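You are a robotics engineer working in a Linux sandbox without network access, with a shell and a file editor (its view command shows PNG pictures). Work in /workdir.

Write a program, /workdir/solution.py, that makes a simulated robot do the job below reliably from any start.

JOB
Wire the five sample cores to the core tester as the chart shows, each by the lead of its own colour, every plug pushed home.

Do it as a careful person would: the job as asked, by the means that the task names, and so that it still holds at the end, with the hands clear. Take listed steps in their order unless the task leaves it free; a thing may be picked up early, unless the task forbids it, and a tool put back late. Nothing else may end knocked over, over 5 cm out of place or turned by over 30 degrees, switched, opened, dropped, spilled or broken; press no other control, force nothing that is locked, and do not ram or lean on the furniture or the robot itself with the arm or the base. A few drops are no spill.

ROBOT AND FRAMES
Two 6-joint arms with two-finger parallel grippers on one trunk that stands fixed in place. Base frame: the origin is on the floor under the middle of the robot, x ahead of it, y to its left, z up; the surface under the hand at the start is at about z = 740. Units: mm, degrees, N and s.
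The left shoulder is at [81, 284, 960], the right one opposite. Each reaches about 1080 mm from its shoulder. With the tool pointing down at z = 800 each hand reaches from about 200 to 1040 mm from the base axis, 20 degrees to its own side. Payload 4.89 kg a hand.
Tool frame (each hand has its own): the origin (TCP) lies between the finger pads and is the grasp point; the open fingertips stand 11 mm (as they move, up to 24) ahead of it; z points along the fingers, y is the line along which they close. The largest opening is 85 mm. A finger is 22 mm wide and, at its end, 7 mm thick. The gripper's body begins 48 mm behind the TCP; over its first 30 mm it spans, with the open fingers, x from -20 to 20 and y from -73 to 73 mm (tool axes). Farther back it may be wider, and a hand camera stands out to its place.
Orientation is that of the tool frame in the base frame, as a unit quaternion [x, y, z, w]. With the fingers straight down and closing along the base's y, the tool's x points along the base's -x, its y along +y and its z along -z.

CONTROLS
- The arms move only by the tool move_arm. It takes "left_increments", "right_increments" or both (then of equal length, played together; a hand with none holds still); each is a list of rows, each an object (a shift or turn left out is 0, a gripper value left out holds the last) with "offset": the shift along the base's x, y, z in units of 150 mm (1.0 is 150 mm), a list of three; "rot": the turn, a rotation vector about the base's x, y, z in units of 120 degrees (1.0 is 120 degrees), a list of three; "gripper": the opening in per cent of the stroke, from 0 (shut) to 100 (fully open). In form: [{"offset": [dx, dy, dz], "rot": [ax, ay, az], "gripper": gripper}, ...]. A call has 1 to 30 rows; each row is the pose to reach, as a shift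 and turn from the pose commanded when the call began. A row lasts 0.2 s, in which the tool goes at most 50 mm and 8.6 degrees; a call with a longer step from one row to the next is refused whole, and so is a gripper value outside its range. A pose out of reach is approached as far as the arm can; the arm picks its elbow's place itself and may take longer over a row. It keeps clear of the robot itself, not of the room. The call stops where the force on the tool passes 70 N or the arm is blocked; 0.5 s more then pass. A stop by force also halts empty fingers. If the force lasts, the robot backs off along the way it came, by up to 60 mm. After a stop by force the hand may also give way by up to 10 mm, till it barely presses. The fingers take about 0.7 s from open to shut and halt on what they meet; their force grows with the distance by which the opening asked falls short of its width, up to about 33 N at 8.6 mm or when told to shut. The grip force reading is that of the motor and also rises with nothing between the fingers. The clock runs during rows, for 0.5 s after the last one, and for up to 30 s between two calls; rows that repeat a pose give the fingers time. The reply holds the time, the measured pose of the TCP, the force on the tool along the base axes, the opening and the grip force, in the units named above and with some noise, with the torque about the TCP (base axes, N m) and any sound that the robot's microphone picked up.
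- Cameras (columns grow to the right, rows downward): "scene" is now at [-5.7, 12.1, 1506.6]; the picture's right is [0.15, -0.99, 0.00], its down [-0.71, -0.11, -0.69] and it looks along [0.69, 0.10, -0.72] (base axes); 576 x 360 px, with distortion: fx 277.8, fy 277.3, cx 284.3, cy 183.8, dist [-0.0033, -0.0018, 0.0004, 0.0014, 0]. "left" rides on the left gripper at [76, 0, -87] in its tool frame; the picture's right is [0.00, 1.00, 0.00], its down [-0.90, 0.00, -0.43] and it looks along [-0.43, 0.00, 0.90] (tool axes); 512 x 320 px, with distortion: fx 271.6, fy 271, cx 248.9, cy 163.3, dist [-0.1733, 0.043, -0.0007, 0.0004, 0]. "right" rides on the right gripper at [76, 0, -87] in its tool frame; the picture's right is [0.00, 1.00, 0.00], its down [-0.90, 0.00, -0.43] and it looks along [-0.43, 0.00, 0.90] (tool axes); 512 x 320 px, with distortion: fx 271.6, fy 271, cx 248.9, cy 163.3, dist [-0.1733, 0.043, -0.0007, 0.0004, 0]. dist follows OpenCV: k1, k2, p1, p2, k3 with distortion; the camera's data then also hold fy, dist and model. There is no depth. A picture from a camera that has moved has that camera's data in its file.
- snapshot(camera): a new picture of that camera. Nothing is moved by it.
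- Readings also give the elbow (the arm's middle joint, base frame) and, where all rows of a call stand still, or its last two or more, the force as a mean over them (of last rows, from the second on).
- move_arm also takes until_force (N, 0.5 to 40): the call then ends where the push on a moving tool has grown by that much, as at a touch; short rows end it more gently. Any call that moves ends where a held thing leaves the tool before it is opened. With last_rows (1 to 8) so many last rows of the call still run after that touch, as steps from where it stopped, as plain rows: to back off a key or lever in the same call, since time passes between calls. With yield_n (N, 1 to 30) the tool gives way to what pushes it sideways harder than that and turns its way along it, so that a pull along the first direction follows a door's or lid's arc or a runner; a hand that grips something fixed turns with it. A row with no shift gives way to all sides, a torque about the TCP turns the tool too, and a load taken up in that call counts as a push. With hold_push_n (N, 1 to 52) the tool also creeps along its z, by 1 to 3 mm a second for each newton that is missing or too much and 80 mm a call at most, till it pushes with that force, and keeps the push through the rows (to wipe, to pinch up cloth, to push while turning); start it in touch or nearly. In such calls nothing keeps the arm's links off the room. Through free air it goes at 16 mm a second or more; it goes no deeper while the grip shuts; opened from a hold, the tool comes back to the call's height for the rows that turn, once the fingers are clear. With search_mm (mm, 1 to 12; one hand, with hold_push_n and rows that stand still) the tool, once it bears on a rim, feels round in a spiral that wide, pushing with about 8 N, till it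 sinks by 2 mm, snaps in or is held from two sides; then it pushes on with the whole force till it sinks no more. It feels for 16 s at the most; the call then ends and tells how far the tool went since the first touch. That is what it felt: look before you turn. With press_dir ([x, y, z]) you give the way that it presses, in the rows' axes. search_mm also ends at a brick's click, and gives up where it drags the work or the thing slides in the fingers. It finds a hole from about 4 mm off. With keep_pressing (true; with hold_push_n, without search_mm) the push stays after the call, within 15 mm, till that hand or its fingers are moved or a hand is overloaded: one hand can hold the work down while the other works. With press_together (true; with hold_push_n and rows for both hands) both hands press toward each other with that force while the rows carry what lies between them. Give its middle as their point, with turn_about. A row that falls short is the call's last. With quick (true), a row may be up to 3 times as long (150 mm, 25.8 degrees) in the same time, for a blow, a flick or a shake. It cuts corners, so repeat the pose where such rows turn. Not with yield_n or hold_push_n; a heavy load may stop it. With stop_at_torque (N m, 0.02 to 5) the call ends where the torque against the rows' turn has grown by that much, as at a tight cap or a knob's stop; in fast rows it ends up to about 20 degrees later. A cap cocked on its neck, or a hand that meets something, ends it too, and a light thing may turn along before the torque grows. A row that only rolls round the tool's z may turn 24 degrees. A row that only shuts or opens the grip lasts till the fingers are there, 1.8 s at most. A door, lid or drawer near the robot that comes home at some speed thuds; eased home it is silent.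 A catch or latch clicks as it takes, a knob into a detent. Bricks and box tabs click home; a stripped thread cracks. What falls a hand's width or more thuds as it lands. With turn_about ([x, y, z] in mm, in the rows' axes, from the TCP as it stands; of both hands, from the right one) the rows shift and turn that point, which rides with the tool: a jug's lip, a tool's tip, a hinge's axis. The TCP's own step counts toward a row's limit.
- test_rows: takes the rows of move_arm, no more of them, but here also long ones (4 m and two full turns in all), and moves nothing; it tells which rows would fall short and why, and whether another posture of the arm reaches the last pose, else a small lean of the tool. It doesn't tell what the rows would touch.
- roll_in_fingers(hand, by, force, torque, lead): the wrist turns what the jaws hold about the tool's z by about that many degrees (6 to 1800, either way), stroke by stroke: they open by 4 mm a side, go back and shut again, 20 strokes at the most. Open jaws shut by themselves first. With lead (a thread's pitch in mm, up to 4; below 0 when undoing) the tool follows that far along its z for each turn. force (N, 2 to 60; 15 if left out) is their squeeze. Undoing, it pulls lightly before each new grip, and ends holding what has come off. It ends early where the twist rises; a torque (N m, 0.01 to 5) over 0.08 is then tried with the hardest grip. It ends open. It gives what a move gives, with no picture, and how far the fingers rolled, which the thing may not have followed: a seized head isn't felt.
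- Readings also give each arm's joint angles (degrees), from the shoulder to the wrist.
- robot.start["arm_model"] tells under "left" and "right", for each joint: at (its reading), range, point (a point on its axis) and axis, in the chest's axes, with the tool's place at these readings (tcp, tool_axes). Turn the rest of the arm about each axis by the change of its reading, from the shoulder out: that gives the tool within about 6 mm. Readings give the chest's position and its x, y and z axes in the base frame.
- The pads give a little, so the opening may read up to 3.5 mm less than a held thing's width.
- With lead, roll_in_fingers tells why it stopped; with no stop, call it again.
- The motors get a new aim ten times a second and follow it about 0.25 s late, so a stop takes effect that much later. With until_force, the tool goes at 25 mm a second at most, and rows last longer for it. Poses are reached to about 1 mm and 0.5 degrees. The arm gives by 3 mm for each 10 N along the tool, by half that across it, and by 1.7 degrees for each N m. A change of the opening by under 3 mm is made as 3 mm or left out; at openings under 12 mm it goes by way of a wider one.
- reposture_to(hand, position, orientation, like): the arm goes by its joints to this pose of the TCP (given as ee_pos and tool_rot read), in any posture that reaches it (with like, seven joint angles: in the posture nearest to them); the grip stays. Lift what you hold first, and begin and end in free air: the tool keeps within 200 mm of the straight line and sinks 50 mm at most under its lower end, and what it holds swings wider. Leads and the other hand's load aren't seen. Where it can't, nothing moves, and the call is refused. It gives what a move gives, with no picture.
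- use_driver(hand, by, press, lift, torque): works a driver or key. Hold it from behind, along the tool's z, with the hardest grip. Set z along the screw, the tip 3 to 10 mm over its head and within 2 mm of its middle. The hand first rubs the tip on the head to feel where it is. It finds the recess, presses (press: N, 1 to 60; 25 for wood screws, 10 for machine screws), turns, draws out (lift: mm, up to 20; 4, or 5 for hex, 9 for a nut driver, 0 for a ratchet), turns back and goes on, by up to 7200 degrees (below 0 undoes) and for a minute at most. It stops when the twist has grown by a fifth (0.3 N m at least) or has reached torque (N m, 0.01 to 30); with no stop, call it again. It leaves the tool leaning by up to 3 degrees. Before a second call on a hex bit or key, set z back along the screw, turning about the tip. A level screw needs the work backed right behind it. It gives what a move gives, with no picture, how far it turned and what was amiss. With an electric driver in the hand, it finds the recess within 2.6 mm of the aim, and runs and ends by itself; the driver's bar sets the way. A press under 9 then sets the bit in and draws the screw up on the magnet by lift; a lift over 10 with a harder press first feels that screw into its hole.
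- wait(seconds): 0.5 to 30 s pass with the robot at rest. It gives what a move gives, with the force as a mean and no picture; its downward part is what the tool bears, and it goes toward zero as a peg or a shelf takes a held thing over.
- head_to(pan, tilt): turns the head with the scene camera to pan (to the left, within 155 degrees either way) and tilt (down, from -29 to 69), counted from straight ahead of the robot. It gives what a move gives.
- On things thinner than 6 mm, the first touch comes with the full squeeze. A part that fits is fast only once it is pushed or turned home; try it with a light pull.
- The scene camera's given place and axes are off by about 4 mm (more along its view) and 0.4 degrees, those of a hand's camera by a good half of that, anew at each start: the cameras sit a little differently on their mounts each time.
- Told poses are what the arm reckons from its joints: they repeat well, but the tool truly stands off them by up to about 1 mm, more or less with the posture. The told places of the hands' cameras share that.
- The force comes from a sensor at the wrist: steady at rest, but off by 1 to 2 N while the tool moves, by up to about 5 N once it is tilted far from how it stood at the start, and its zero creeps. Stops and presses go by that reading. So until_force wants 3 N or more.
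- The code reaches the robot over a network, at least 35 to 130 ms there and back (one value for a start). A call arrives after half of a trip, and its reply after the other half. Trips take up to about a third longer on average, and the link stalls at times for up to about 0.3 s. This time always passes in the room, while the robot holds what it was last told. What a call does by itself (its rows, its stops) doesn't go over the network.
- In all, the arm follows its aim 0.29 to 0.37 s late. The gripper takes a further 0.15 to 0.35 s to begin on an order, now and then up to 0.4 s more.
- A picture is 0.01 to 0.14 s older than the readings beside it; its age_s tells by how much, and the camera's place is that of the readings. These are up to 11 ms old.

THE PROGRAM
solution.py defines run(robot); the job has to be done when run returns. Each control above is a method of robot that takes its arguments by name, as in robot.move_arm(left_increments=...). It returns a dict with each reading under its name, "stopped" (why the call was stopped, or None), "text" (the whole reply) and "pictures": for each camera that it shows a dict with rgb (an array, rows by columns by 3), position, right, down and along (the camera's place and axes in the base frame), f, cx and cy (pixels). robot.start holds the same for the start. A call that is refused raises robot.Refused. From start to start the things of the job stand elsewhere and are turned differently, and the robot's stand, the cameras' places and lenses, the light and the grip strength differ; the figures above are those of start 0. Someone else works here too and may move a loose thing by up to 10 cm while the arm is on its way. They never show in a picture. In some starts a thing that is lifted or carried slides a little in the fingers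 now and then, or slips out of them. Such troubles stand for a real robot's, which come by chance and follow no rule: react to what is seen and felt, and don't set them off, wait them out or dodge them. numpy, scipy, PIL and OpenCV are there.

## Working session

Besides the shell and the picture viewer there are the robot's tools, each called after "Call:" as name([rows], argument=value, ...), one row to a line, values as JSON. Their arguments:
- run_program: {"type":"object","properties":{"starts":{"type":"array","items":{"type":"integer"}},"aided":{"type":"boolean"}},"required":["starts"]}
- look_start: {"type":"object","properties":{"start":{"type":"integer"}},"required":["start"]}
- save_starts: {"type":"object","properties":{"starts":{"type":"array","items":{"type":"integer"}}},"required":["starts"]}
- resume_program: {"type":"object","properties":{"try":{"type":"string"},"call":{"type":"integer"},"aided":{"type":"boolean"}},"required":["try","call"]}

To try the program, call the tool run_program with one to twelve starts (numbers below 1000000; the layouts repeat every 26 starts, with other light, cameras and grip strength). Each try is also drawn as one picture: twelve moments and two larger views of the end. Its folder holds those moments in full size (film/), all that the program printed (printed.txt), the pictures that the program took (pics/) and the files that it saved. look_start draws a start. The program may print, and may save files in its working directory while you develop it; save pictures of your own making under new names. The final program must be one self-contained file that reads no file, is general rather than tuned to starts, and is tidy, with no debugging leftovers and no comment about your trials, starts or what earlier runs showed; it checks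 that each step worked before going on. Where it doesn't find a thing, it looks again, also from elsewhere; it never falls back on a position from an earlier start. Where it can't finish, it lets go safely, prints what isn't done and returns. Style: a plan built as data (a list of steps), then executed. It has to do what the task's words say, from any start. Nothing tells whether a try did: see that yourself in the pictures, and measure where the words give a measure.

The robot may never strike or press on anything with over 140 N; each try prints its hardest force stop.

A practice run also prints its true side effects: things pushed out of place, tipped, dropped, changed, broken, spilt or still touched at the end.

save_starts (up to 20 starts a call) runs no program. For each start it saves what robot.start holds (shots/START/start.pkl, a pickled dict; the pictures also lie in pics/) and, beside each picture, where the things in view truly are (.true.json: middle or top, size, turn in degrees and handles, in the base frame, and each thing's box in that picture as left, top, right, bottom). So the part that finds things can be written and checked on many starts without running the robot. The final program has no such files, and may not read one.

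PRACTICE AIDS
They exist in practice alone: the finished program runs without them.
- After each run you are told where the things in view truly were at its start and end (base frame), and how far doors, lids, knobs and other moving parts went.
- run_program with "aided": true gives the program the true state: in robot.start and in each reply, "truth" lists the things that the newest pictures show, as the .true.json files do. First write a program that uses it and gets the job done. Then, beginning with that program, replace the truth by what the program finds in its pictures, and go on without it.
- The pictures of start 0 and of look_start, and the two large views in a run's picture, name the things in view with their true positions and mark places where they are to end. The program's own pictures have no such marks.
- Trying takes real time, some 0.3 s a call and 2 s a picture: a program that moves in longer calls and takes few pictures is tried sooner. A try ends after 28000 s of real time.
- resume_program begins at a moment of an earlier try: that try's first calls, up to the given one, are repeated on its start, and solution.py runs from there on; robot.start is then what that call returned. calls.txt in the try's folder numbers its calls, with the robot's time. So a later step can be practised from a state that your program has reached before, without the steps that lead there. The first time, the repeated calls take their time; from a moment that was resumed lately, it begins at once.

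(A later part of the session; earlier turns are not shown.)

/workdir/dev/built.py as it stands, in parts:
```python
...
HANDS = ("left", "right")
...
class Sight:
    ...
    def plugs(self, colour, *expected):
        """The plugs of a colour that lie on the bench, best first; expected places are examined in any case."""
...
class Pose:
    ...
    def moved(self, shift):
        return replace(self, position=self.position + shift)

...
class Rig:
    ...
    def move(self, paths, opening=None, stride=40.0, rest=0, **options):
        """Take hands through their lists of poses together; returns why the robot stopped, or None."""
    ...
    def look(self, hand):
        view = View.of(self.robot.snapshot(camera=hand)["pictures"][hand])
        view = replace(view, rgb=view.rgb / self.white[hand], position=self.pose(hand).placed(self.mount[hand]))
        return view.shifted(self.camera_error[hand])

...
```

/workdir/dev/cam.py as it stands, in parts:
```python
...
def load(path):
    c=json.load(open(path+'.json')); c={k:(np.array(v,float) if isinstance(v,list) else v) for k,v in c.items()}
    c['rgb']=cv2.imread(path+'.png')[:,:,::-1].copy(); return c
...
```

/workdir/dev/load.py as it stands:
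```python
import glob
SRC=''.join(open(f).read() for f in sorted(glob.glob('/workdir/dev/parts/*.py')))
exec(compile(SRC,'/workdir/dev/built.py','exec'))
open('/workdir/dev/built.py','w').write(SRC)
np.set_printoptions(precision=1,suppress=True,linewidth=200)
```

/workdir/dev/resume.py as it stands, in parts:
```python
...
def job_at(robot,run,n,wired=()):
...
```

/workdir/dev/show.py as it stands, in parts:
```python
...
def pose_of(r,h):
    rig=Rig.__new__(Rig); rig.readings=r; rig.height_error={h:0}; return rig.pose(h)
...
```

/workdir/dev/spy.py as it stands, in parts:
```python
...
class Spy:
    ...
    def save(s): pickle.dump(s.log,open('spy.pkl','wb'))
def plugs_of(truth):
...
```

```bash
cd /workdir && sed -n 296,400p dev/parts/5_job.py | head -5; grep -n "def close_on" dev/parts/5_job.py; awk '/def close_on/,/def lift/' dev/parts/5_job.py; cat dev/trial.py; cat dev/resume.py; cat dev/show.py
```

```text
        rig = self.rig
        low = [hand for hand in HANDS if hand in self.held or rig.pose(hand).position[2] < CRUISE - 20]
        self.held = {}
        self.withdraw(low)
        self.rise_free()
155:    def close_on(self, hand, plug, roll=0, raised=0.0, tolerance=2.0):
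    def close_on(self, hand, plug, roll=0, raised=0.0, tolerance=2.0):
        """Reach down over a plug and shut the fingers; returns how far above the bench's limit they stayed."""
        rig, pose = self.rig, self.bench.grasp(plug, roll, raised)
        spread = (GRIP_OPENING / 2 - PLUG_RADIUS) * np.sin(np.radians(abs(roll)))
        rig.move({hand: [pose.moved(spread * UP)]}, until_force=4)
        short = max(rig.pose(hand).position[2] - pose.position[2] - spread, 0)
        if raised + short > tolerance:
            raise self.failure(plug, "has something in the way beside it")
        settle = short if short > 1.2 else -0.04 * abs(roll)
        rig.move({hand: [pose.moved(settle * UP)]}, opening=0, rest=3)
        if not self.has_plug(hand):
            raise self.failure(plug, f"is not held alone: the fingers shut to {rig.width(hand):.0f} mm")
        return raised + short

    def has_plug(self, hand):
        return 11 < self.rig.width(hand) < 14.3

    def note_grip(self, hand, plug):
        """Note how a plug sits in the fingers, which have centred it between them."""
        pose = self.rig.pose(hand)
        self.held[hand], self.taken[hand] = Grip(plug.colour, pose.local(plug.middle) * [1, 0, 1], pose.pitch), plug

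    def pick_up(self, plugs):
        """Grip one plug of a lead as well as can be, or both of them firmly."""
        bench, plugs = self.bench, dict(plugs)
        self.hover({hand: self.viewpoint(plug) for hand, plug in plugs.items()})
        for hand in sorted(plugs, key=lambda hand: -abs(bench.roll_for(plugs[hand]))):
            plug = self.locate(hand, plugs[hand])
            roll, clutter = bench.roll_for(plug), Planner(bench, self.survey).clutter(plug.colour)
            upright = abs(roll) <= UPRIGHT_ROLL
            raised = OVER_CABLE if upright and finger_room(plug, clutter) < 1 else 0.0
            self.rig.travel({hand: [drawn_back(bench.grasp(plug, roll, raised), HOVER - 5)]})
            raised = self.close_on(hand, plug, roll, raised, HIGHEST_PINCH if upright else 2.0)
            if len(plugs) == 2 and (raised > 2 or abs(roll) > FIRM_ROLL):
                place = bench.firm_spot(plug, roll, plugs[OTHER[hand]], clutter if upright else NOTHING)
                if place is None:
                    raise self.failure(plug, "has no room beside it")
                self.regrip(hand, plug, place, roll, 12 if upright else 1)
                plug = place
            plugs[hand] = plug
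        for hand, plug in plugs.items():
            self.note_grip(hand, plug)

    def regrip(self, hand, plug, place, roll, lift):
        """Shift a plug that is held only by its upper half to a place with room, and grip it anew."""
        rig, start = self.rig, self.rig.pose(hand)
        end = start.moved(place.middle - plug.middle)
        rig.travel({hand: [start.moved(lift * UP), end.moved(lift * UP), end.moved(UP)]}, stride=8)
        if not self.has_plug(hand):
            raise self.failure(plug, "slipped while it was shifted")
        rig.set_opening([hand], GRIP_OPENING)
        roll = np.clip(roll, -FIRM_ROLL, FIRM_ROLL)
        rig.travel({hand: [self.bench.grasp(place, roll).moved(2 * UP)]})
        self.close_on(hand, place, roll)

    def take_seated(self, colour, hand, out):
        """Grip a plug that stands so far out of its socket."""
        home = self.bench.home(colour, hand)
        plug = replace(home, middle=home.at(-out))
        self.hover({hand: drawn_back(self.bench.grasp(plug), HOVER)})
        try:
            self.close_on(hand, plug, tolerance=3.0)
        finally:
            if self.rig.width(hand) < 14.3:
                self.bench.seated[colour].discard(hand)
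        self.note_grip(hand, plug)

    # ---- moving plugs

    def middle_of(self, hand):
        return self.rig.pose(hand).placed(self.held[hand].middle)

    def check_held(self):
        for hand, grip in self.held.items():
            if not self.has_plug(hand):
                raise Setback(f"the {grip.colour} plug slipped out of the {hand} hand")

    def convey(self, paths, **options):
        """Move hands with their plugs, which have to stay in the fingers."""
        self.rig.travel(paths, **options)
        self.check_held()

    def tug(self, paths, force=7):
        """Move the plugs as far as their lead follows easily; returns whether they got there."""
        stopped = self.rig.move(paths, until_force=force)
        if stopped:
            self.note_strain()
        self.check_held()
        return not stopped

    def note_strain(self):
        """Something has been pulled, and it may have been a wired lead."""
        if self.bench:
            self.strained.update((colour, hand) for colour in COLOURS for hand in self.bench.seated[colour])

    def lift(self, height):
"""Practice wrapper: runs the built program through the spy and tags each call with the step that made it."""
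import sys,pickle,traceback,time; sys.path.insert(0,'/workdir/dev')
import load as L, numpy as np, shutil
from spy import Spy
def run(robot):
    spy=Spy(robot); shutil.copy('/workdir/dev/built.py','built.py'); T=open('trace.txt','w'); spy.stack=[]; spy.extra=[]
    import json; from dataclasses import replace
    F=json.load(open('/workdir/dev/faults.json')); key='%.0f'%robot.start['left_ee_pos'][0]; print('key',key,file=T); todo=list(F.get(key,[]))
    if F.get('invert'):
        f0=L.Survey.lies_on; L.Survey.lies_on=lambda self,a,b: f0(self,b,a)
    def inject(job,name):
        if not todo or todo[0][0]!=name or len(job.held)<todo[0][3]: return
        _,kind,hand,_=todo.pop(0); hands=[h for h in job.held if hand in(h,'any')]
        print('   FAULT',name,kind,hands,file=T,flush=True)
        if kind=='drop':
            job.rig.set_opening(hands,24); job.rig.set_opening(hands,0)
        elif kind in('pull','pullknown'):
            job.rig.move({h:[job.rig.pose(h).moved(np.array([-40.,0,0]))] for h in hands},stride=3); job.rig.set_opening(hands,24)
            if kind=='pullknown':
                for h in hands: del job.held[h]
        elif kind=='strain':
            job.strained.update((c,h) for c in L.COLOURS for h in job.bench.seated[c])
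        elif kind!='skip':
            for h in hands: g=job.held[h]; job.held[h]=replace(g,middle=g.middle+np.array(kind,float))
    def wrapm(cls,name):
        f=getattr(cls,name)
        def g(self,*a,**k):
            spy.stack.append(name); spy.job=self
            if len(spy.stack)==1: print('#%d t=%.0f'%(spy.n,spy.last['time_s']),name,*[{h:(p.colour,p.middle[:2].round(),round(L.yaw_of(p.axis))) for h,p in x.items()} if isinstance(x,dict) else (x.middle[:2].round() if isinstance(x,L.Plug) else '' if isinstance(x,L.Survey) else x) for x in a],file=T,flush=True)
            try:
                out=f(self,*a,**k)
                if len(spy.stack)==1: inject(self,name)
                return out
            except L.Setback as e:
                if len(spy.stack)==1: print('   SETBACK',e,file=T,flush=True)
                raise
            finally:
                spy.stack.pop()
                if name=='read_chart' and self.bench: pickle.dump(dict(boxes=self.bench.boxes,sockets=self.bench.sockets,err=self.rig.camera_error,white=self.rig.white,mount=self.rig.mount,height=self.rig.height_error),open('cal.pkl','wb'))
                if name=='measure_grips': print('    grips',{h:(g.middle.round(1).tolist(),round(g.pitch)) for h,g in self.held.items()},file=T,flush=True)
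                if name=='inspect': print('    doubts',self.doubts,file=T,flush=True)
                if name=='survey_bench' and self.survey: print('   ',{c:[(p.middle[:2].round().astype(int).tolist(),round(p.score,2)) for p in P] for c,P in self.survey.plugs.items() if P},file=T,flush=True)
        g.__name__=name; setattr(cls,name,g)
    for name,f in list(vars(L.Job).items()):
        if callable(f) and not name.startswith('_') and name not in('has_plug','middle_of','before_socket','depth','check_held','viewpoint','above','resting_place','note_grip','sight','convey','failure','tug','holding','aside','stretched'): wrapm(L.Job,name)
    try: L.run(spy)
    finally: spy.save()
"""Rebuilds a Job in the middle of a spied run."""
import sys,pickle; sys.path.insert(0,'/workdir/dev')
from load import *; from spy import Spy,plugs_of
def job_at(robot,run,n,wired=()):
    cal=pickle.load(open(f'/workdir/runs/{run}/cal.pkl','rb')); e=pickle.load(open(f'/workdir/runs/{run}/spy.pkl','rb'))[n-1]
    spy=Spy(robot); job=Job.__new__(Job); rig=Rig.__new__(Rig)
    rig.robot,rig.readings,rig.camera_error,rig.white,rig.mount,rig.height_error=spy,robot.start,cal['err'],cal['white'],cal['mount'],cal['height']
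    init=Rig.__init__; Rig.__init__=lambda s,r:None; Job.__init__(job,robot); Rig.__init__=init
    job.rig=rig; job.boxes=cal['boxes']; job.bench=Bench(cal['boxes'],(1,3,4,0,2),range(5))
    for c in wired: job.bench.seated[c]=set(HANDS)
    job.held={h:Grip(*g) for h,g in e['held'].items()}; spy.job=job
    return job,spy
def lead(spy,c):
    T=spy.truth; T=T['things'] if isinstance(T,dict) else T
    x=[x for x in T if x['name']==c+' test lead']
    return (np.array(x[0]['centre']),np.array(x[0]['corners'])) if x else (None,None)
"""show.py RUN [from to]: one line for each call"""
import sys,pickle; sys.path.insert(0,'/workdir/dev')
from load import *; from spy import plugs_of
def pose_of(r,h):
    rig=Rig.__new__(Rig); rig.readings=r; rig.height_error={h:0}; return rig.pose(h)
def inhand(e,h):
    r=e['reply']; p=pose_of(r,h); c,m,pitch=e['held'][h]
    T=[t for t in plugs_of(r.get('truth')) if t[0]==c and np.linalg.norm(t[1]-p.position)<60]
    if not T: return None
    t=T[0]; d=(p.local(t[1])-m)@pose_at(0,0,0,pitch=pitch).axes.T
    return d,t[3],p
if __name__=='__main__':
    L=pickle.load(open(sys.argv[1]+'/spy.pkl','rb')); a,b=map(int,sys.argv[2:4]) if len(sys.argv)>2 else (0,9999)
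    for e in L:
        if not a<=e['n']<=b: continue
        r=e['reply']
        if e['name']!='move_arm': print(e['n'],e['tag'],e['name'],e['kw']); continue
        if 0: print(e['n'],e['tag'],'snap',e['kw']['camera']); continue
        s=f"{e['n']} {e['tag'].split('/')[-1]}"
        for h in HANDS:
            if h+'_increments' in e['kw']:
                p=pose_of(r,h); s+=f" | {h[0]} {p.position} {p.angles.round().astype(int)} F{np.round(r[h+'_ft_force']).astype(int)} w{r[h+'_width']}"
                if h in e['held'] and (q:=inhand(e,h)): s+=f" ih{q[0]} t{q[1]}"
        print(s.replace('  ',' '),(r['stopped'] or '')[:80],*[l for l in r['text'].splitlines() if l.startswith('heard')])
```

```bash
cd /workdir && ls; ls -d */047* 2>/dev/null; python dev/show.py 047_start3028 108 126
```

```text
dev
pics
runs
shots
solution.py
start0
tmp
runs/047_start3017
runs/047_start3019
runs/047_start3028
runs/047_start3045
runs/047_start3054Traceback (most recent call last):
  File "/workdir/dev/show.py", line 13, in <module>
    L=pickle.load(open(sys.argv[1]+'/spy.pkl','rb')); a,b=map(int,sys.argv[2:4]) if len(sys.argv)>2 else (0,9999)
                  ~~~~^^^^^^^^^^^^^^^^^^^^^^^^^^^^^
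FileNotFoundError: [Errno 2] No such file or directory: '047_start3028/spy.pkl'
```

```bash
cd /workdir && python dev/show.py runs/047_start3028 108 126; cat runs/047_start3028/trace.txt; cat dev/spy.py; python - <<'E'
import pickle,sys
sys.path.insert(0,'dev')
from load import *
L=pickle.load(open('runs/047_start3028/spy.pkl','rb'))
for e in L:
    if e['n'] in (115,119,120): print(e['n'],e['kw'],'\n',e['reply']['text'][:1500],'\n')
E
```

```text
108 survey_bench | l [699.1 389.1 950. ] [ 0 -8 0] F[0 0 0] w22.3 | r [699.3 -70.8 950.1] [ 0 -8 0] F[ 0 0 -1] w21.6 
109 survey_bench snapshot {'camera': 'left'}
110 survey_bench snapshot {'camera': 'right'}
111 hover | l [687.6 308.5 824. ] [82 15 0] F[0 0 0] w22.3 | r [ 799.5 -140.4 823.6] [-35 15  0] F[0 0 0] w21.6 
112 pick_up/locate snapshot {'camera': 'left'}
113 pick_up | l [689. 306.4 822.8] [80 2 0] F[0 0 0] w22.3 
114 close_on | l [689.4 307.9 768.1] [81 2 0] F[0 0 0] w22.3 
115 close_on | l [689.5 308. 768.5] [80 2 0] F[0 0 0] w13.9 
116 regrip | l [728.9 301.5 769. ] [81 2 0] F[-1 0 0] w13.7 
117 regrip | l [728.9 301.6 769.1] [80 2 0] F[0 0 0] w21.6 
118 regrip | l [727.7 295.6 768.5] [80 15 0] F[0 0 0] w21.6 
119 close_on | l [728.7 295.8 766.6] [80 15 0] F[0 0 1] w21.6 
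120 close_on | l [730.9 296.8 767.3] [81 15 1] F[4 1 0] w0.0 stopped in row 4 (left hand): the force on the tool passed its limit at 152 N (t
121 withdraw | l [729. 295.1 772.8] [81 16 0] F[ 0 0 -1] w22.1 | r [ 799.3 -140.4 823.6] [-35 15  0] F[0 0 0] w21.6 
122 withdraw | l [725.8 278.9 899.7] [81 16 0] F[ 0 0 -1] w22.1 | r [ 786.6 -131.7 899.4] [-35 15  0] F[0 1 0] w21.6 
123 rise_free | l [725.4 279.2 999.5] [81 16 0] F[ 0 0 -1] w22.1 | r [ 786.5 -131.9 1000. ] [-35 15  0] F[0 0 0] w21.6 
124 survey_bench | l [854.2 389.4 949.3] [ 0 -8 0] F[0 0 0] w22.1 | r [836.7 -74.4 948.6] [ 0 -8 0] F[-1 0 -1] w21.6 
125 survey_bench snapshot {'camera': 'left'}
126 survey_bench snapshot {'camera': 'right'}
key 509
#0 t=0 measure_boxes
#23 t=20 read_chart
#26 t=23 survey_bench
    {'brown': [([774, -210], 0.99), ([714, 302], 0.95)], 'black': [([731, -244], 0.99), ([829, 264], 0.97)], 'grey': [([766, 509], 0.93), ([837, 11], 0.92)], 'blue': [([719, 388], 0.99), ([752, -131], 0.97)], 'green': [([704, -102], 0.99), ([674, 416], 0.98)]}
#32 t=35 pick_up {'left': ('black', array([829., 264.]), 69), 'right': ('black', array([ 731., -244.]), -97)}
#46 t=60 lift 40
#47 t=61 draw_clear
#49 t=79 measure_grips
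    grips {'left': ([-8.7, 0.0, 23.5], 9), 'right': ([-8.9, 0.0, 21.8], 9)}
#55 t=85 line_up
#56 t=88 feel_for_socket left
#57 t=92 feel_for_socket right
#58 t=95 push_home left
#60 t=100 push_home right
#62 t=104 leave_seated
#65 t=114 survey_bench
    {'brown': [([770, -123], 0.99), ([689, 366], 0.97)], 'grey': [([766, 509], 0.95), ([836, 10], 0.89)], 'blue': [([764, -62], 0.99), ([734, 428], 0.99)], 'green': [([705, -102], 0.99), ([675, 417], 0.98)]}
#71 t=120 pick_up {'left': ('grey', array([766., 509.]), 97), 'right': ('grey', array([836.,  10.]), -62)}
#85 t=145 lift 40
#86 t=146 draw_clear
#88 t=174 measure_grips
    grips {'left': ([-8.2, 0.0, 21.0], 6), 'right': ([-8.2, 0.0, 22.8], 6)}
#94 t=180 line_up
#95 t=183 feel_for_socket left
#96 t=187 feel_for_socket right
#97 t=191 push_home left
#99 t=195 push_home right
#101 t=200 leave_seated
#104 t=209 survey_bench
    {'brown': [([806, -145], 0.98), ([689, 317], 0.96)], 'blue': [([744, -121], 0.99), ([702, 375], 0.98)], 'green': [([705, -102], 0.99), ([675, 416], 0.98)]}
#110 t=214 pick_up {'left': ('brown', array([689., 317.]), 82), 'right': ('brown', array([ 806., -145.]), -36)}
   SETBACK the brown plug is not held alone: the fingers shut to 0 mm
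#120 t=235 let_go
#123 t=244 survey_bench
    {'brown': [([790, -132], 0.98), ([763, 350], 0.95)], 'blue': [([744, -114], 1.0), ([787, 373], 0.99)], 'green': [([705, -102], 0.99), ([676, 416], 0.97)]}
#129 t=251 pick_up {'right': ('blue', array([ 744., -114.]), -69)}
#134 t=264 lift 25
#135 t=265 drag_to right [ 703. -191.]
#136 t=270 put_down
#140 t=280 survey_bench
    {'brown': [([792, -138], 0.99), ([760, 348], 0.97)], 'blue': [([754, 315], 0.99), ([700, -192], 0.99)], 'green': [([675, 417], 0.98), ([704, -102], 0.64)]}
#146 t=286 pick_up {'right': ('brown', array([ 792., -138.]), -55)}
#151 t=298 lift 25
#152 t=299 lay_afresh right [627. 245.]
#158 t=342 put_down
#162 t=352 survey_bench
    {'brown': [([628, 246], 0.94), ([720, -261], 0.94)], 'blue': [([698, -194], 1.0), ([752, 314], 0.98)], 'green': [([705, -102], 0.99), ([676, 416], 0.97)]}
#168 t=361 pick_up {'left': ('blue', array([752., 314.]), 63)}
#173 t=374 lift 25
#174 t=375 drag_to left [619. 329.]
#175 t=381 put_down
#179 t=392 survey_bench
    {'brown': [([629, 246], 0.94), ([720, -261], 0.93)], 'blue': [([698, -181], 0.99), ([620, 331], 0.99)], 'green': [([705, -103], 0.99), ([676, 416], 0.98)]}
#185 t=398 pick_up {'left': ('brown', array([629., 246.]), 99), 'right': ('brown', array([ 720., -261.]), -84)}
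#199 t=424 lift 40
#200 t=425 draw_clear
#202 t=451 measure_grips
    grips {'left': ([-8.9, 0.0, 24.1], 15), 'right': ([-9.5, 0.0, 24.0], 15)}
#208 t=457 line_up
#209 t=460 feel_for_socket left
#210 t=464 feel_for_socket right
#211 t=467 push_home left
#213 t=472 push_home right
#215 t=476 leave_seated
#218 t=486 survey_bench
    {'blue': [([697, -180], 0.98), ([621, 332], 0.98)], 'green': [([705, -103], 1.0), ([676, 417], 0.99)]}
#224 t=490 pick_up {'left': ('green', array([676., 417.]), 90), 'right': ('green', array([ 705., -103.]), -88)}
#238 t=514 lift 40
#239 t=516 draw_clear
#241 t=536 measure_grips
    grips {'left': ([-8.8, 0.0, 20.8], 6), 'right': ([-8.7, 0.0, 20.7], 6)}
#247 t=542 line_up
#248 t=545 feel_for_socket left
#249 t=548 feel_for_socket right
#250 t=552 push_home left
#252 t=557 push_home right
#254 t=561 leave_seated
#257 t=570 survey_bench
    {'blue': [([661, -193], 0.98), ([627, 293], 0.97)]}
#263 t=574 pick_up {'left': ('blue', array([627., 293.]), 117), 'right': ('blue', array([ 661., -193.]), -96)}
#272 t=591 lift 40
#273 t=592 draw_clear
#274 t=596 measure_grips
    grips {'left': ([-9.3, 0.0, 21.0], 6), 'right': ([-8.3, 0.0, 20.7], 6)}
#280 t=608 line_up
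#281 t=611 feel_for_socket left
#282 t=614 feel_for_socket right
#283 t=618 push_home left
#285 t=622 push_home right
#287 t=627 leave_seated
#290 t=636 inspect
    doubts {('brown', 'left'): 0.5, ('brown', 'right'): 0.5, ('black', 'left'): 0.5, ('black', 'right'): 1.0, ('grey', 'left'): 0.5, ('grey', 'right'): 2.5, ('green', 'left'): 0.5, ('green', 'right'): -0.5}
#293 t=638 count_extra_push brown left
#293 t=638 take_seated brown left 0.5
#296 t=646 push_home left
#299 t=654 leave_seated
#302 t=662 count_extra_push brown right
#302 t=662 take_seated brown right 0.5
#305 t=671 push_home right
#308 t=678 leave_seated
#311 t=687 count_extra_push black left
#311 t=687 take_seated black left 0.5
#314 t=696 push_home left
#317 t=703 leave_seated
#320 t=711 count_extra_push black right
#320 t=711 take_seated black right 1.0
#323 t=720 push_home right
#326 t=727 leave_seated
#329 t=736 count_extra_push grey left
#329 t=736 take_seated grey left 0.5
#332 t=745 push_home left
#335 t=752 leave_seated
#338 t=761 count_extra_push grey right
#338 t=761 take_seated grey right 2.5
#341 t=770 push_home right
#344 t=777 leave_seated
#347 t=786 count_extra_push green left
#347 t=786 take_seated green left 0.5
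#350 t=794 push_home left
#353 t=802 leave_seated
#356 t=810 count_extra_push green right
#356 t=810 take_seated green right -0.5
#359 t=819 push_home right
#362 t=826 leave_seated
#365 t=835 inspect
    doubts {('grey', 'right'): 2.5}
#368 t=838 count_extra_push grey right
#368 t=838 take_seated grey right 2.5
#371 t=846 push_home right
#374 t=854 leave_seated
#377 t=862 inspect
    doubts {}
#380 t=866 park
"""Practice only: records every call with the truth."""
import pickle, time, numpy as np
class Spy:
    def __init__(s,robot):
        s._r=robot; s.log=[]; s.start=robot.start; s.Refused=robot.Refused; s.n=0; s.truth=robot.start.get('truth'); s.last=robot.start
    def __getattr__(s,name):
        f=getattr(s._r,name)
        def call(**kw):
            r=f(**kw); s.n+=1
            e={k:v for k,v in r.items() if k!='pictures'}
            if 'truth' in r: s.truth=r['truth']
            if name!='snapshot': s.last=r
            job=s.__dict__.get('job'); s.log.append(dict(n=s.n,name=name,kw=kw,reply=e,notes=[],tag='/'.join(s.__dict__.get('stack',[])),held={h:(g.colour,g.middle,g.pitch) for h,g in job.held.items()} if job else {}))
            return r
        return call
    def note(s,*a,**k):
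        s.log[-1]['notes'].append((a,k))
    def plugs(s):
        return plugs_of(s.truth)
    def save(s): pickle.dump(s.log,open('spy.pkl','wb'))
def plugs_of(truth):
    out=[]
    if not truth: return out
    if isinstance(truth,dict): truth=truth['things']
    lead=None
    for x in truth:
        if x['name'].endswith('test lead'): lead=x
        elif x['name']=='test plug' and lead:
            P=np.array(x['centre'],float); e=np.array(min(lead['corners'],key=lambda q:np.linalg.norm(q-P)),float)
            out.append((lead['name'].split()[0],P,float(np.degrees(np.arctan2(*(P-e)[1::-1]))),x['tilt']))
    return out
115 {'left_increments': [{'offset': [0.0013752307117374585, -0.000359494971624675, 0.0007180078041331702], 'rot': [-0.0009312819481055636, 0.0001079141620820566, -0.0035070003542150346], 'gripper': 0.0}, {'offset': [0.0013752307117374585, -0.000359494971624675, 0.0007180078041331702], 'rot': [-0.0009312819481055636, 0.0001079141620820566, -0.0035070003542150346], 'gripper': 0.0}, {'offset': [0.0013752307117374585, -0.000359494971624675, 0.0007180078041331702], 'rot': [-0.0009312819481055636, 0.0001079141620820566, -0.0035070003542150346], 'gripper': 0.0}, {'offset': [0.0013752307117374585, -0.000359494971624675, 0.0007180078041331702], 'rot': [-0.0009312819481055636, 0.0001079141620820566, -0.0035070003542150346], 'gripper': 0.0}]} 
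 time_s: 226.5
left_ee_pos: [689.5, 308.0, 768.5]
left_tool_rot: [-0.645, 0.764, 0.012, 0.014]
left_ft_force: [-0.1, -0.1, 0.1]
left_mean force: [-0.26, -0.09, 0.25]
left_moment: [0.06, -0.04, 0.04]
left_width: 13.9
left_gripper_force: 29.6
left_joint angles: [-1.2, 37.5, 0.0, 99.7, 137.6, 92.1, 79.2]
left_elbow: [319.0, 418.0, 1297.1]
right_ee_pos: [799.4, -140.4, 823.6]
right_tool_rot: [0.302, 0.944, -0.038, 0.124]
right_ft_force: [0.0, -0.4, 0.1]
right_mean force: [-0.31, -0.25, 0.16]
right_moment: [0.07, -0.01, 0.04]
right_width: 21.6
right_gripper_force: 0.0
right_joint angles: [14.4, 47.5, 0.0, 74.3, 131.7, 101.2, 48.9]
right_elbow: [361.9, -334.9, 1247.0]
left joints allow a turn about the tool's z of: [250.0, -90.0]
chest position: [0.1, 0.1, 960.0]
chest axes: [[1.0, 0.0, 0.0], [0.0, 1.0, 0.0], [0.0, 0.0, 1.0]]
head pan, tilt: [10.4, 41.9] 

119 {'left_increments': [{'offset': [0.002753507338337234, 9.20915156105669e-06, -0.0155253994977708], 'rot': [0.0013134965981478673, 0.00029176012659629363, 0.0006566704291791855]}], 'until_force': 4} 
 time_s: 233.5
left_ee_pos: [728.7, 295.8, 766.6]
left_tool_rot: [-0.64, 0.757, 0.084, 0.099]
left_ft_force: [-0.5, -0.2, 1.1]
left_moment: [0.03, 0.0, 0.0]
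left_width: 21.6
left_gripper_force: 0.1
left_joint angles: [4.5, 42.9, 0.0, 91.2, 135.5, 104.9, 84.7]
left_elbow: [347.9, 390.1, 1270.8]
right_ee_pos: [799.4, -140.4, 823.7]
right_tool_rot: [0.302, 0.944, -0.038, 0.124]
right_ft_force: [0.1, 0.1, 0.5]
right_moment: [0.01, 0.01, 0.01]
right_width: 21.6
right_gripper_force: 0.1
right_joint angles: [14.4, 47.5, 0.0, 74.3, 131.7, 101.2, 48.9]
right_elbow: [361.9, -334.9, 1247.0]
left joints allow a turn about the tool's z of: [260.0, -90.0]
chest position: [0.1, 0.1, 960.0]
chest axes: [[1.0, 0.0, 0.0], [0.0, 1.0, 0.0], [0.0, 0.0, 1.0]]
head pan, tilt: [10.4, 41.9] 

120 {'left_increments': [{'offset': [-0.0039131593283294325, -0.001324124181772201, -0.002858732831104286], 'rot': [0.000590588530545133, -0.0003201148359791821, 0.0005614572317567993], 'gripper': 0.0}, {'offset': [-0.0039131593283294325, -0.001324124181772201, -0.002858732831104286], 'rot': [0.000590588530545133, -0.0003201148359791821, 0.0005614572317567993], 'gripper': 0.0}, {'offset': [-0.0039131593283294325, -0.001324124181772201, -0.002858732831104286], 'rot': [0.000590588530545133, -0.0003201148359791821, 0.0005614572317567993], 'gripper': 0.0}, {'offset': [-0.0039131593283294325, -0.001324124181772201, -0.002858732831104286], 'rot': [0.000590588530545133, -0.0003201148359791821, 0.0005614572317567993], 'gripper': 0.0}]} 
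 time_s: 235.2
left_ee_pos: [730.9, 296.8, 767.3]
left_tool_rot: [-0.641, 0.755, 0.09, 0.099]
left_ft_force: [3.6, 0.6, 0.5]
left_mean force: [-16.72, -12.95, 53.92]
left_moment: [-0.01, 0.31, 0.09]
left_width: 0.0
left_gripper_force: 24.2
left_joint angles: [4.7, 42.8, 0.0, 90.7, 134.5, 105.5, 85.3]
left_elbow: [347.1, 390.0, 1272.0]
right_ee_pos: [801.5, -139.4, 821.5]
right_tool_rot: [0.302, 0.944, -0.039, 0.123]
right_ft_force: [1.9, 0.4, -4.0]
right_mean force: [-0.16, 0.02, 0.36]
right_moment: [-0.05, 0.08, -0.04]
right_width: 21.6
right_gripper_force: 0.1
right_joint angles: [14.4, 47.5, 0.0, 74.3, 131.6, 101.2, 48.9]
right_elbow: [361.9, -334.9, 1247.0]
left joints allow a turn about the tool's z of: [260.0, -90.0]
chest position: [2.6, 1.3, 960.1]
chest axes: [[1.0, 0.0001, -0.003], [-0.0001, 1.0, -0.0016], [0.003, 0.0016, 1.0]]
head pan, tilt: [10.4, 41.9]
stops so far: 1, the hardest at 152 N
stopped in row 4 (left hand): the force on the tool passed its limit at 152 N (the readings are from after the stop); the commanded pose is now the measured one 
```

```bash
cd /workdir && python - <<'E'
import pickle,sys
sys.path.insert(0,'dev')
from load import *
from spy import plugs_of
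L=pickle.load(open('runs/047_start3028/spy.pkl','rb'))
for e in L:
    if 110<=e['n']<=124:
        print(e['n'],[(c,p.round(1).tolist(),round(y),t) for c,p,y,t in plugs_of(e['reply'].get('truth')) if c in('brown','blue') and p[1]>200])
E
ls runs/047_start3028 runs/047_start3028/pics | head -40; sed -n 112,124p runs/047_start3028/calls.txt | cut -c1-200
cat > tmp/scan_close.py <<'E'
import pickle,sys,glob
sys.path.insert(0,'dev')
from load import *
from show import pose_of
rows=[]
for f in sorted(glob.glob('runs/0[2-9]*/spy.pkl')):
    try: L=pickle.load(open(f,'rb'))
    except Exception as x: print(f,x); continue
    for e in L:
        r=e['reply']
        if e['name']!='move_arm': continue
        if r['stopped'] and 'limit' in r['stopped']: print('STOP',f,e['n'],e['tag'],r['stopped'][:90])
        if e['tag'].endswith('close_on'):
            for h in HANDS:
                inc=e['kw'].get(h+'_increments')
                if inc and inc[0].get('gripper')==0:
                    p=pose_of(r,h); rows.append((f.split('/')[1],e['n'],e['tag'],r[h+'_width'],np.linalg.norm(r.get(h+'_mean force',[0,0,0])),np.linalg.norm(r[h+'_ft_force']),p.position[2],p.pitch,p.roll))
print(len(rows))
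W=np.array([r[3] for r in rows]); print(np.unique(W.round(1),return_counts=True))
for r in rows:
    if not 12.3<r[3]<13.25 or r[4]>6 or r[5]>8: print(r[0],r[1],r[2],'w',r[3],'meanF %.1f F %.1f z %.1f pitch %.0f roll %.0f'%r[4:])
E
python tmp/scan_close.py
```

```text
110 [('brown', [690.0, 317.0, 747.0], 81, 90), ('blue', [702.0, 373.0, 747.0], 85, 90)]
111 [('brown', [690.0, 317.0, 747.0], 81, 90), ('blue', [702.0, 373.0, 747.0], 85, 90)]
112 [('brown', [690.0, 317.0, 747.0], 81, 90), ('blue', [702.0, 373.0, 747.0], 85, 90)]
113 [('brown', [690.0, 317.0, 747.0], 81, 90), ('blue', [702.0, 373.0, 747.0], 85, 90)]
114 [('brown', [690.0, 317.0, 747.0], 81, 90), ('blue', [702.0, 373.0, 747.0], 85, 90)]
115 [('brown', [689.0, 317.0, 747.0], 81, 89), ('blue', [721.0, 367.0, 747.0], 57, 90)]
116 [('brown', [728.0, 310.0, 747.0], 83, 89), ('blue', [752.0, 364.0, 747.0], 73, 90)]
117 [('brown', [727.0, 311.0, 746.0], 72, 90), ('blue', [751.0, 365.0, 747.0], 75, 90)]
118 [('brown', [727.0, 311.0, 746.0], 72, 90), ('blue', [751.0, 365.0, 747.0], 73, 90)]
119 [('brown', [728.0, 311.0, 746.0], 73, 90), ('blue', [752.0, 365.0, 747.0], 74, 90)]
120 [('brown', [759.0, 348.0, 747.0], 68, 90), ('blue', [786.0, 371.0, 747.0], 58, 90)]
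121 [('brown', [764.0, 348.0, 747.0], 73, 90), ('blue', [787.0, 371.0, 747.0], 62, 90)]
122 [('brown', [763.0, 349.0, 746.0], 68, 90), ('blue', [787.0, 372.0, 746.0], 61, 90)]
123 [('brown', [763.0, 349.0, 746.0], 68, 90), ('blue', [787.0, 372.0, 746.0], 61, 90)]
124 [('brown', [763.0, 349.0, 746.0], 68, 90), ('blue', [787.0, 372.0, 746.0], 61, 90)]
runs/047_start3028:
built.py
cal.pkl
calls.txt
film
film.png
pics
printed.txt
solution.py
spy.pkl
trace.txt

runs/047_start3028/pics:
000_left.json
000_left.png
000_right.json
000_right.png
000_scene.json
000_scene.png
003_left.json
003_left.png
004_right.json
004_right.png
007_left.json
007_left.png
008_right.json
008_right.png
010_left.json
010_left.png
011_right.json
011_right.png
013_left.json
013_left.png
014_right.json
014_right.png
017_left.json
017_left.png
018_right.json
018_right.png
020_left.json
112 219.7 s snapshot
113 221.9 s move_arm
114 224.9 s move_arm
115 226.5 s move_arm
116 229.3 s move_arm
117 231.3 s move_arm
118 232.6 s move_arm
119 233.5 s move_arm
120 235.2 s move_arm
121 237.6 s move_arm
122 239.6 s move_arm
123 244.3 s move_arm
124 248.5 s move_arm
STOP runs/047_start3028/spy.pkl 120 pick_up/regrip/close_on stopped in row 4 (left hand): the force on the tool passed its limit at 152 N (the reading
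461
(array([ 0. ,  2.3,  2.4,  2.8, 11.9, 12. , 12.3, 12.7, 12.8, 12.9, 13.3, 13.9]), array([  2,   1,   1,   1,   1,   2,   1, 122, 221, 107,   1,   1]))
026_start2004 75 pick_up/close_on w 12.3 meanF 1.5 F 1.5 z 768.5 pitch 2 roll 25
026_start2004 89 pick_up/regrip/close_on w 13.3 meanF 1.6 F 2.0 z 766.7 pitch 6 roll -8
026_start2065 195 pick_up/close_on w 12.8 meanF 6.1 F 5.9 z 765.4 pitch 6 roll 0
026_start2071 70 pick_up/close_on w 2.3 meanF 11.9 F 18.6 z 775.8 pitch 2 roll 0
027_start2071 109 pick_up/close_on w 11.9 meanF 6.2 F 6.3 z 772.0 pitch 6 roll 0
028_start2004 75 pick_up/close_on w 12.0 meanF 2.3 F 2.6 z 768.9 pitch 2 roll 24
028_start2067 72 pick_up/close_on w 12.0 meanF 2.9 F 3.6 z 768.3 pitch 2 roll 24
028_start2067 247 take_seated/close_on w 0.0 meanF 1.3 F 1.4 z 802.5 pitch 6 roll 0
032_start2065 200 pick_up/close_on w 12.8 meanF 6.4 F 6.4 z 765.2 pitch 6 roll 0
032_start2071 198 pick_up/close_on w 12.9 meanF 6.6 F 6.5 z 764.8 pitch 6 roll -0
042_start3007 93 pick_up/close_on w 2.8 meanF 4.0 F 4.0 z 768.7 pitch 6 roll -0
042_start3007 107 pick_up/close_on w 2.4 meanF 2.3 F 2.2 z 767.8 pitch 6 roll 0
042_start3007 138 pick_up/close_on w 12.8 meanF 6.2 F 6.1 z 767.0 pitch 2 roll 0
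042_start3059 127 pick_up/close_on w 12.9 meanF 6.1 F 6.3 z 766.1 pitch 6 roll -0
047_start3019 179 pick_up/close_on w 12.9 meanF 6.1 F 5.7 z 765.3 pitch 6 roll 0
047_start3028 115 pick_up/close_on w 13.9 meanF 0.4 F 0.2 z 768.5 pitch 2 roll 0
047_start3028 120 pick_up/regrip/close_on w 0.0 meanF 57.9 F 3.7 z 767.3 pitch 15 roll 1
```

```bash
cd /workdir && cp solution.py tmp/solution_backup_043.py && cat > dev/exp_wedge.py <<'E'
import sys; sys.path.insert(0,'/workdir/dev')
from resume import *
def state(job,spy,tag):
    r=job.rig.readings; p=job.rig.pose('left')
    print(tag,p.position.round(1),'w',r['left_width'],'gf',r['left_gripper_force'],'F',r['left_ft_force'],'mean',r.get('left_mean force'),(r['stopped'] or '')[:70],
          [(c,q.round(1).tolist(),round(y),t) for c,q,y,t in spy.plugs() if c in('brown','blue') and q[1]>200])
def run(robot):
    job,spy=job_at(robot,'047_start3028',119,('black','grey')); rig=job.rig
    rig.look('left'); state(job,spy,'start')
    pose=rig.pose('left').moved(np.array([-.59,-.2,-.43]))
    for opening in MODE:
        rig.move({'left':[pose]},opening=opening,rest=3); state(job,spy,opening); rig.look('left')
MODE=[17,13.5,10,0]
E
cat > solution.py <<'E'
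import sys; sys.path.insert(0,'/workdir/dev')
from exp_wedge import run
E
```

```text
(no output)
```

Call:
resume_program(try="047_start3028", call=119, aided=true)

```text
start 3028: the program ran to its end; ended at 243 s after 9 calls; force stops 0; side effects: ct brown lead core is still touched; ct blue lead is still touched; picture: runs/048_start3028/film.png
truly, at the start (base frame, mm): grey test lead middle [777.0, 253.0, 743.0]; test plug middle [767.0, 508.0, 746.0], turned -173.0 degrees; test plug middle [837.0, 12.0, 746.0], turned 28.0 degrees; green test lead middle [691.0, 158.0, 743.0]; test plug middle [675.0, 415.0, 746.0], turned 4.0 degrees; test plug middle [704.0, -100.0, 746.0], turned -177.0 degrees; brown test lead middle [751.0, 47.0, 744.0]; test plug middle [714.0, 301.0, 746.0], turned 12.0 degrees; test plug middle [774.0, -209.0, 746.0], turned -176.0 degrees; blue test lead middle [742.0, 129.0, 744.0]; test plug middle [720.0, 386.0, 746.0], turned 5.0 degrees; test plug middle [753.0, -129.0, 747.0], turned -154.0 degrees; black test lead middle [770.0, 12.0, 743.0]; test plug middle [830.0, 263.0, 746.0], turned 160.0 degrees; test plug middle [732.0, -243.0, 746.0], turned -6.0 degrees
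truly, at the end (base frame, mm): grey test lead middle [734.0, 124.0, 759.0]; green test lead middle [688.0, 157.0, 742.0]; test plug middle [676.0, 415.0, 747.0], turned 146.0 degrees; test plug middle [706.0, -101.0, 747.0], turned 6.0 degrees; brown test lead middle [702.0, 70.0, 748.0]; test plug middle [730.0, 314.0, 747.0], turned -10.0 degrees; test plug middle [806.0, -143.0, 747.0], turned -128.0 degrees; blue test lead middle [699.0, 117.0, 747.0]; test plug middle [746.0, -119.0, 747.0], turned -143.0 degrees; black test lead middle [734.0, 144.0, 763.0]; test chart middle [1108.0, 102.0, 873.0], turned -96.0 degrees
start [728.6 295.9 767.2] w 21.6 gf 0.0 F [-0.5, -0.2, 1.1] mean None  [('brown', [728.0, 311.0, 746.0], 73, 90), ('blue', [752.0, 365.0, 747.0], 74, 90)]
17 [728.1 295.7 767.4] w 16.8 gf 0.2 F [1.2, 0.2, 2.5] mean [1.3, 0.15, 2.46]  [('brown', [729.0, 311.0, 746.0], 78, 90), ('blue', [754.0, 364.0, 747.0], 71, 90)]
13.5 [727.7 295.5 767.6] w 13.9 gf 14.7 F [0.1, -0.1, 0.6] mean [-0.88, 0.4, 4.7] stopped in row 4 (left hand): the held thing left the tool; the comman [('brown', [729.0, 312.0, 746.0], 81, 90), ('blue', [753.0, 363.0, 747.0], 73, 90)]
10 [728.3 295.6 767.4] w 13.7 gf 14.3 F [-0.8, 0.0, 2.2] mean [-1.1, -0.08, 2.12]  [('brown', [729.0, 312.0, 746.0], 81, 90), ('blue', [753.0, 363.0, 747.0], 73, 90)]
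0 [728.1 295.6 767.4] w 12.8 gf 30.5 F [-0.8, 0.0, 3.2] mean [-0.99, -0.85, 3.38]  [('brown', [730.0, 314.0, 747.0], 81, 91), ('blue', [759.0, 361.0, 747.0], 66, 92)]
```

```bash
cd /workdir && ls runs/048_start3028/pics | tail -12; python - <<'E'
from PIL import Image
import glob
fs=sorted(glob.glob('/workdir/runs/048_start3028/pics/*_left.png'))[-5:]
print(fs)
ims=[Image.open(f).crop((176,110,326,260)).resize((450,450),Image.LANCZOS) for f in fs]
W=Image.new('RGB',(450*3,900))
for i,im in enumerate(ims): W.paste(im,(450*(i%3),450*(i//3)))
W.save('/workdir/tmp/v.png')
E
```

```text
147_left.json
147_left.png
150_left.json
150_left.png
152_left.json
152_left.png
154_left.json
154_left.png
156_left.json
156_left.png
['/workdir/runs/048_start3028/pics/147_left.png', '/workdir/runs/048_start3028/pics/150_left.png', '/workdir/runs/048_start3028/pics/152_left.png', '/workdir/runs/048_start3028/pics/154_left.png', '/workdir/runs/048_start3028/pics/156_left.png']
```

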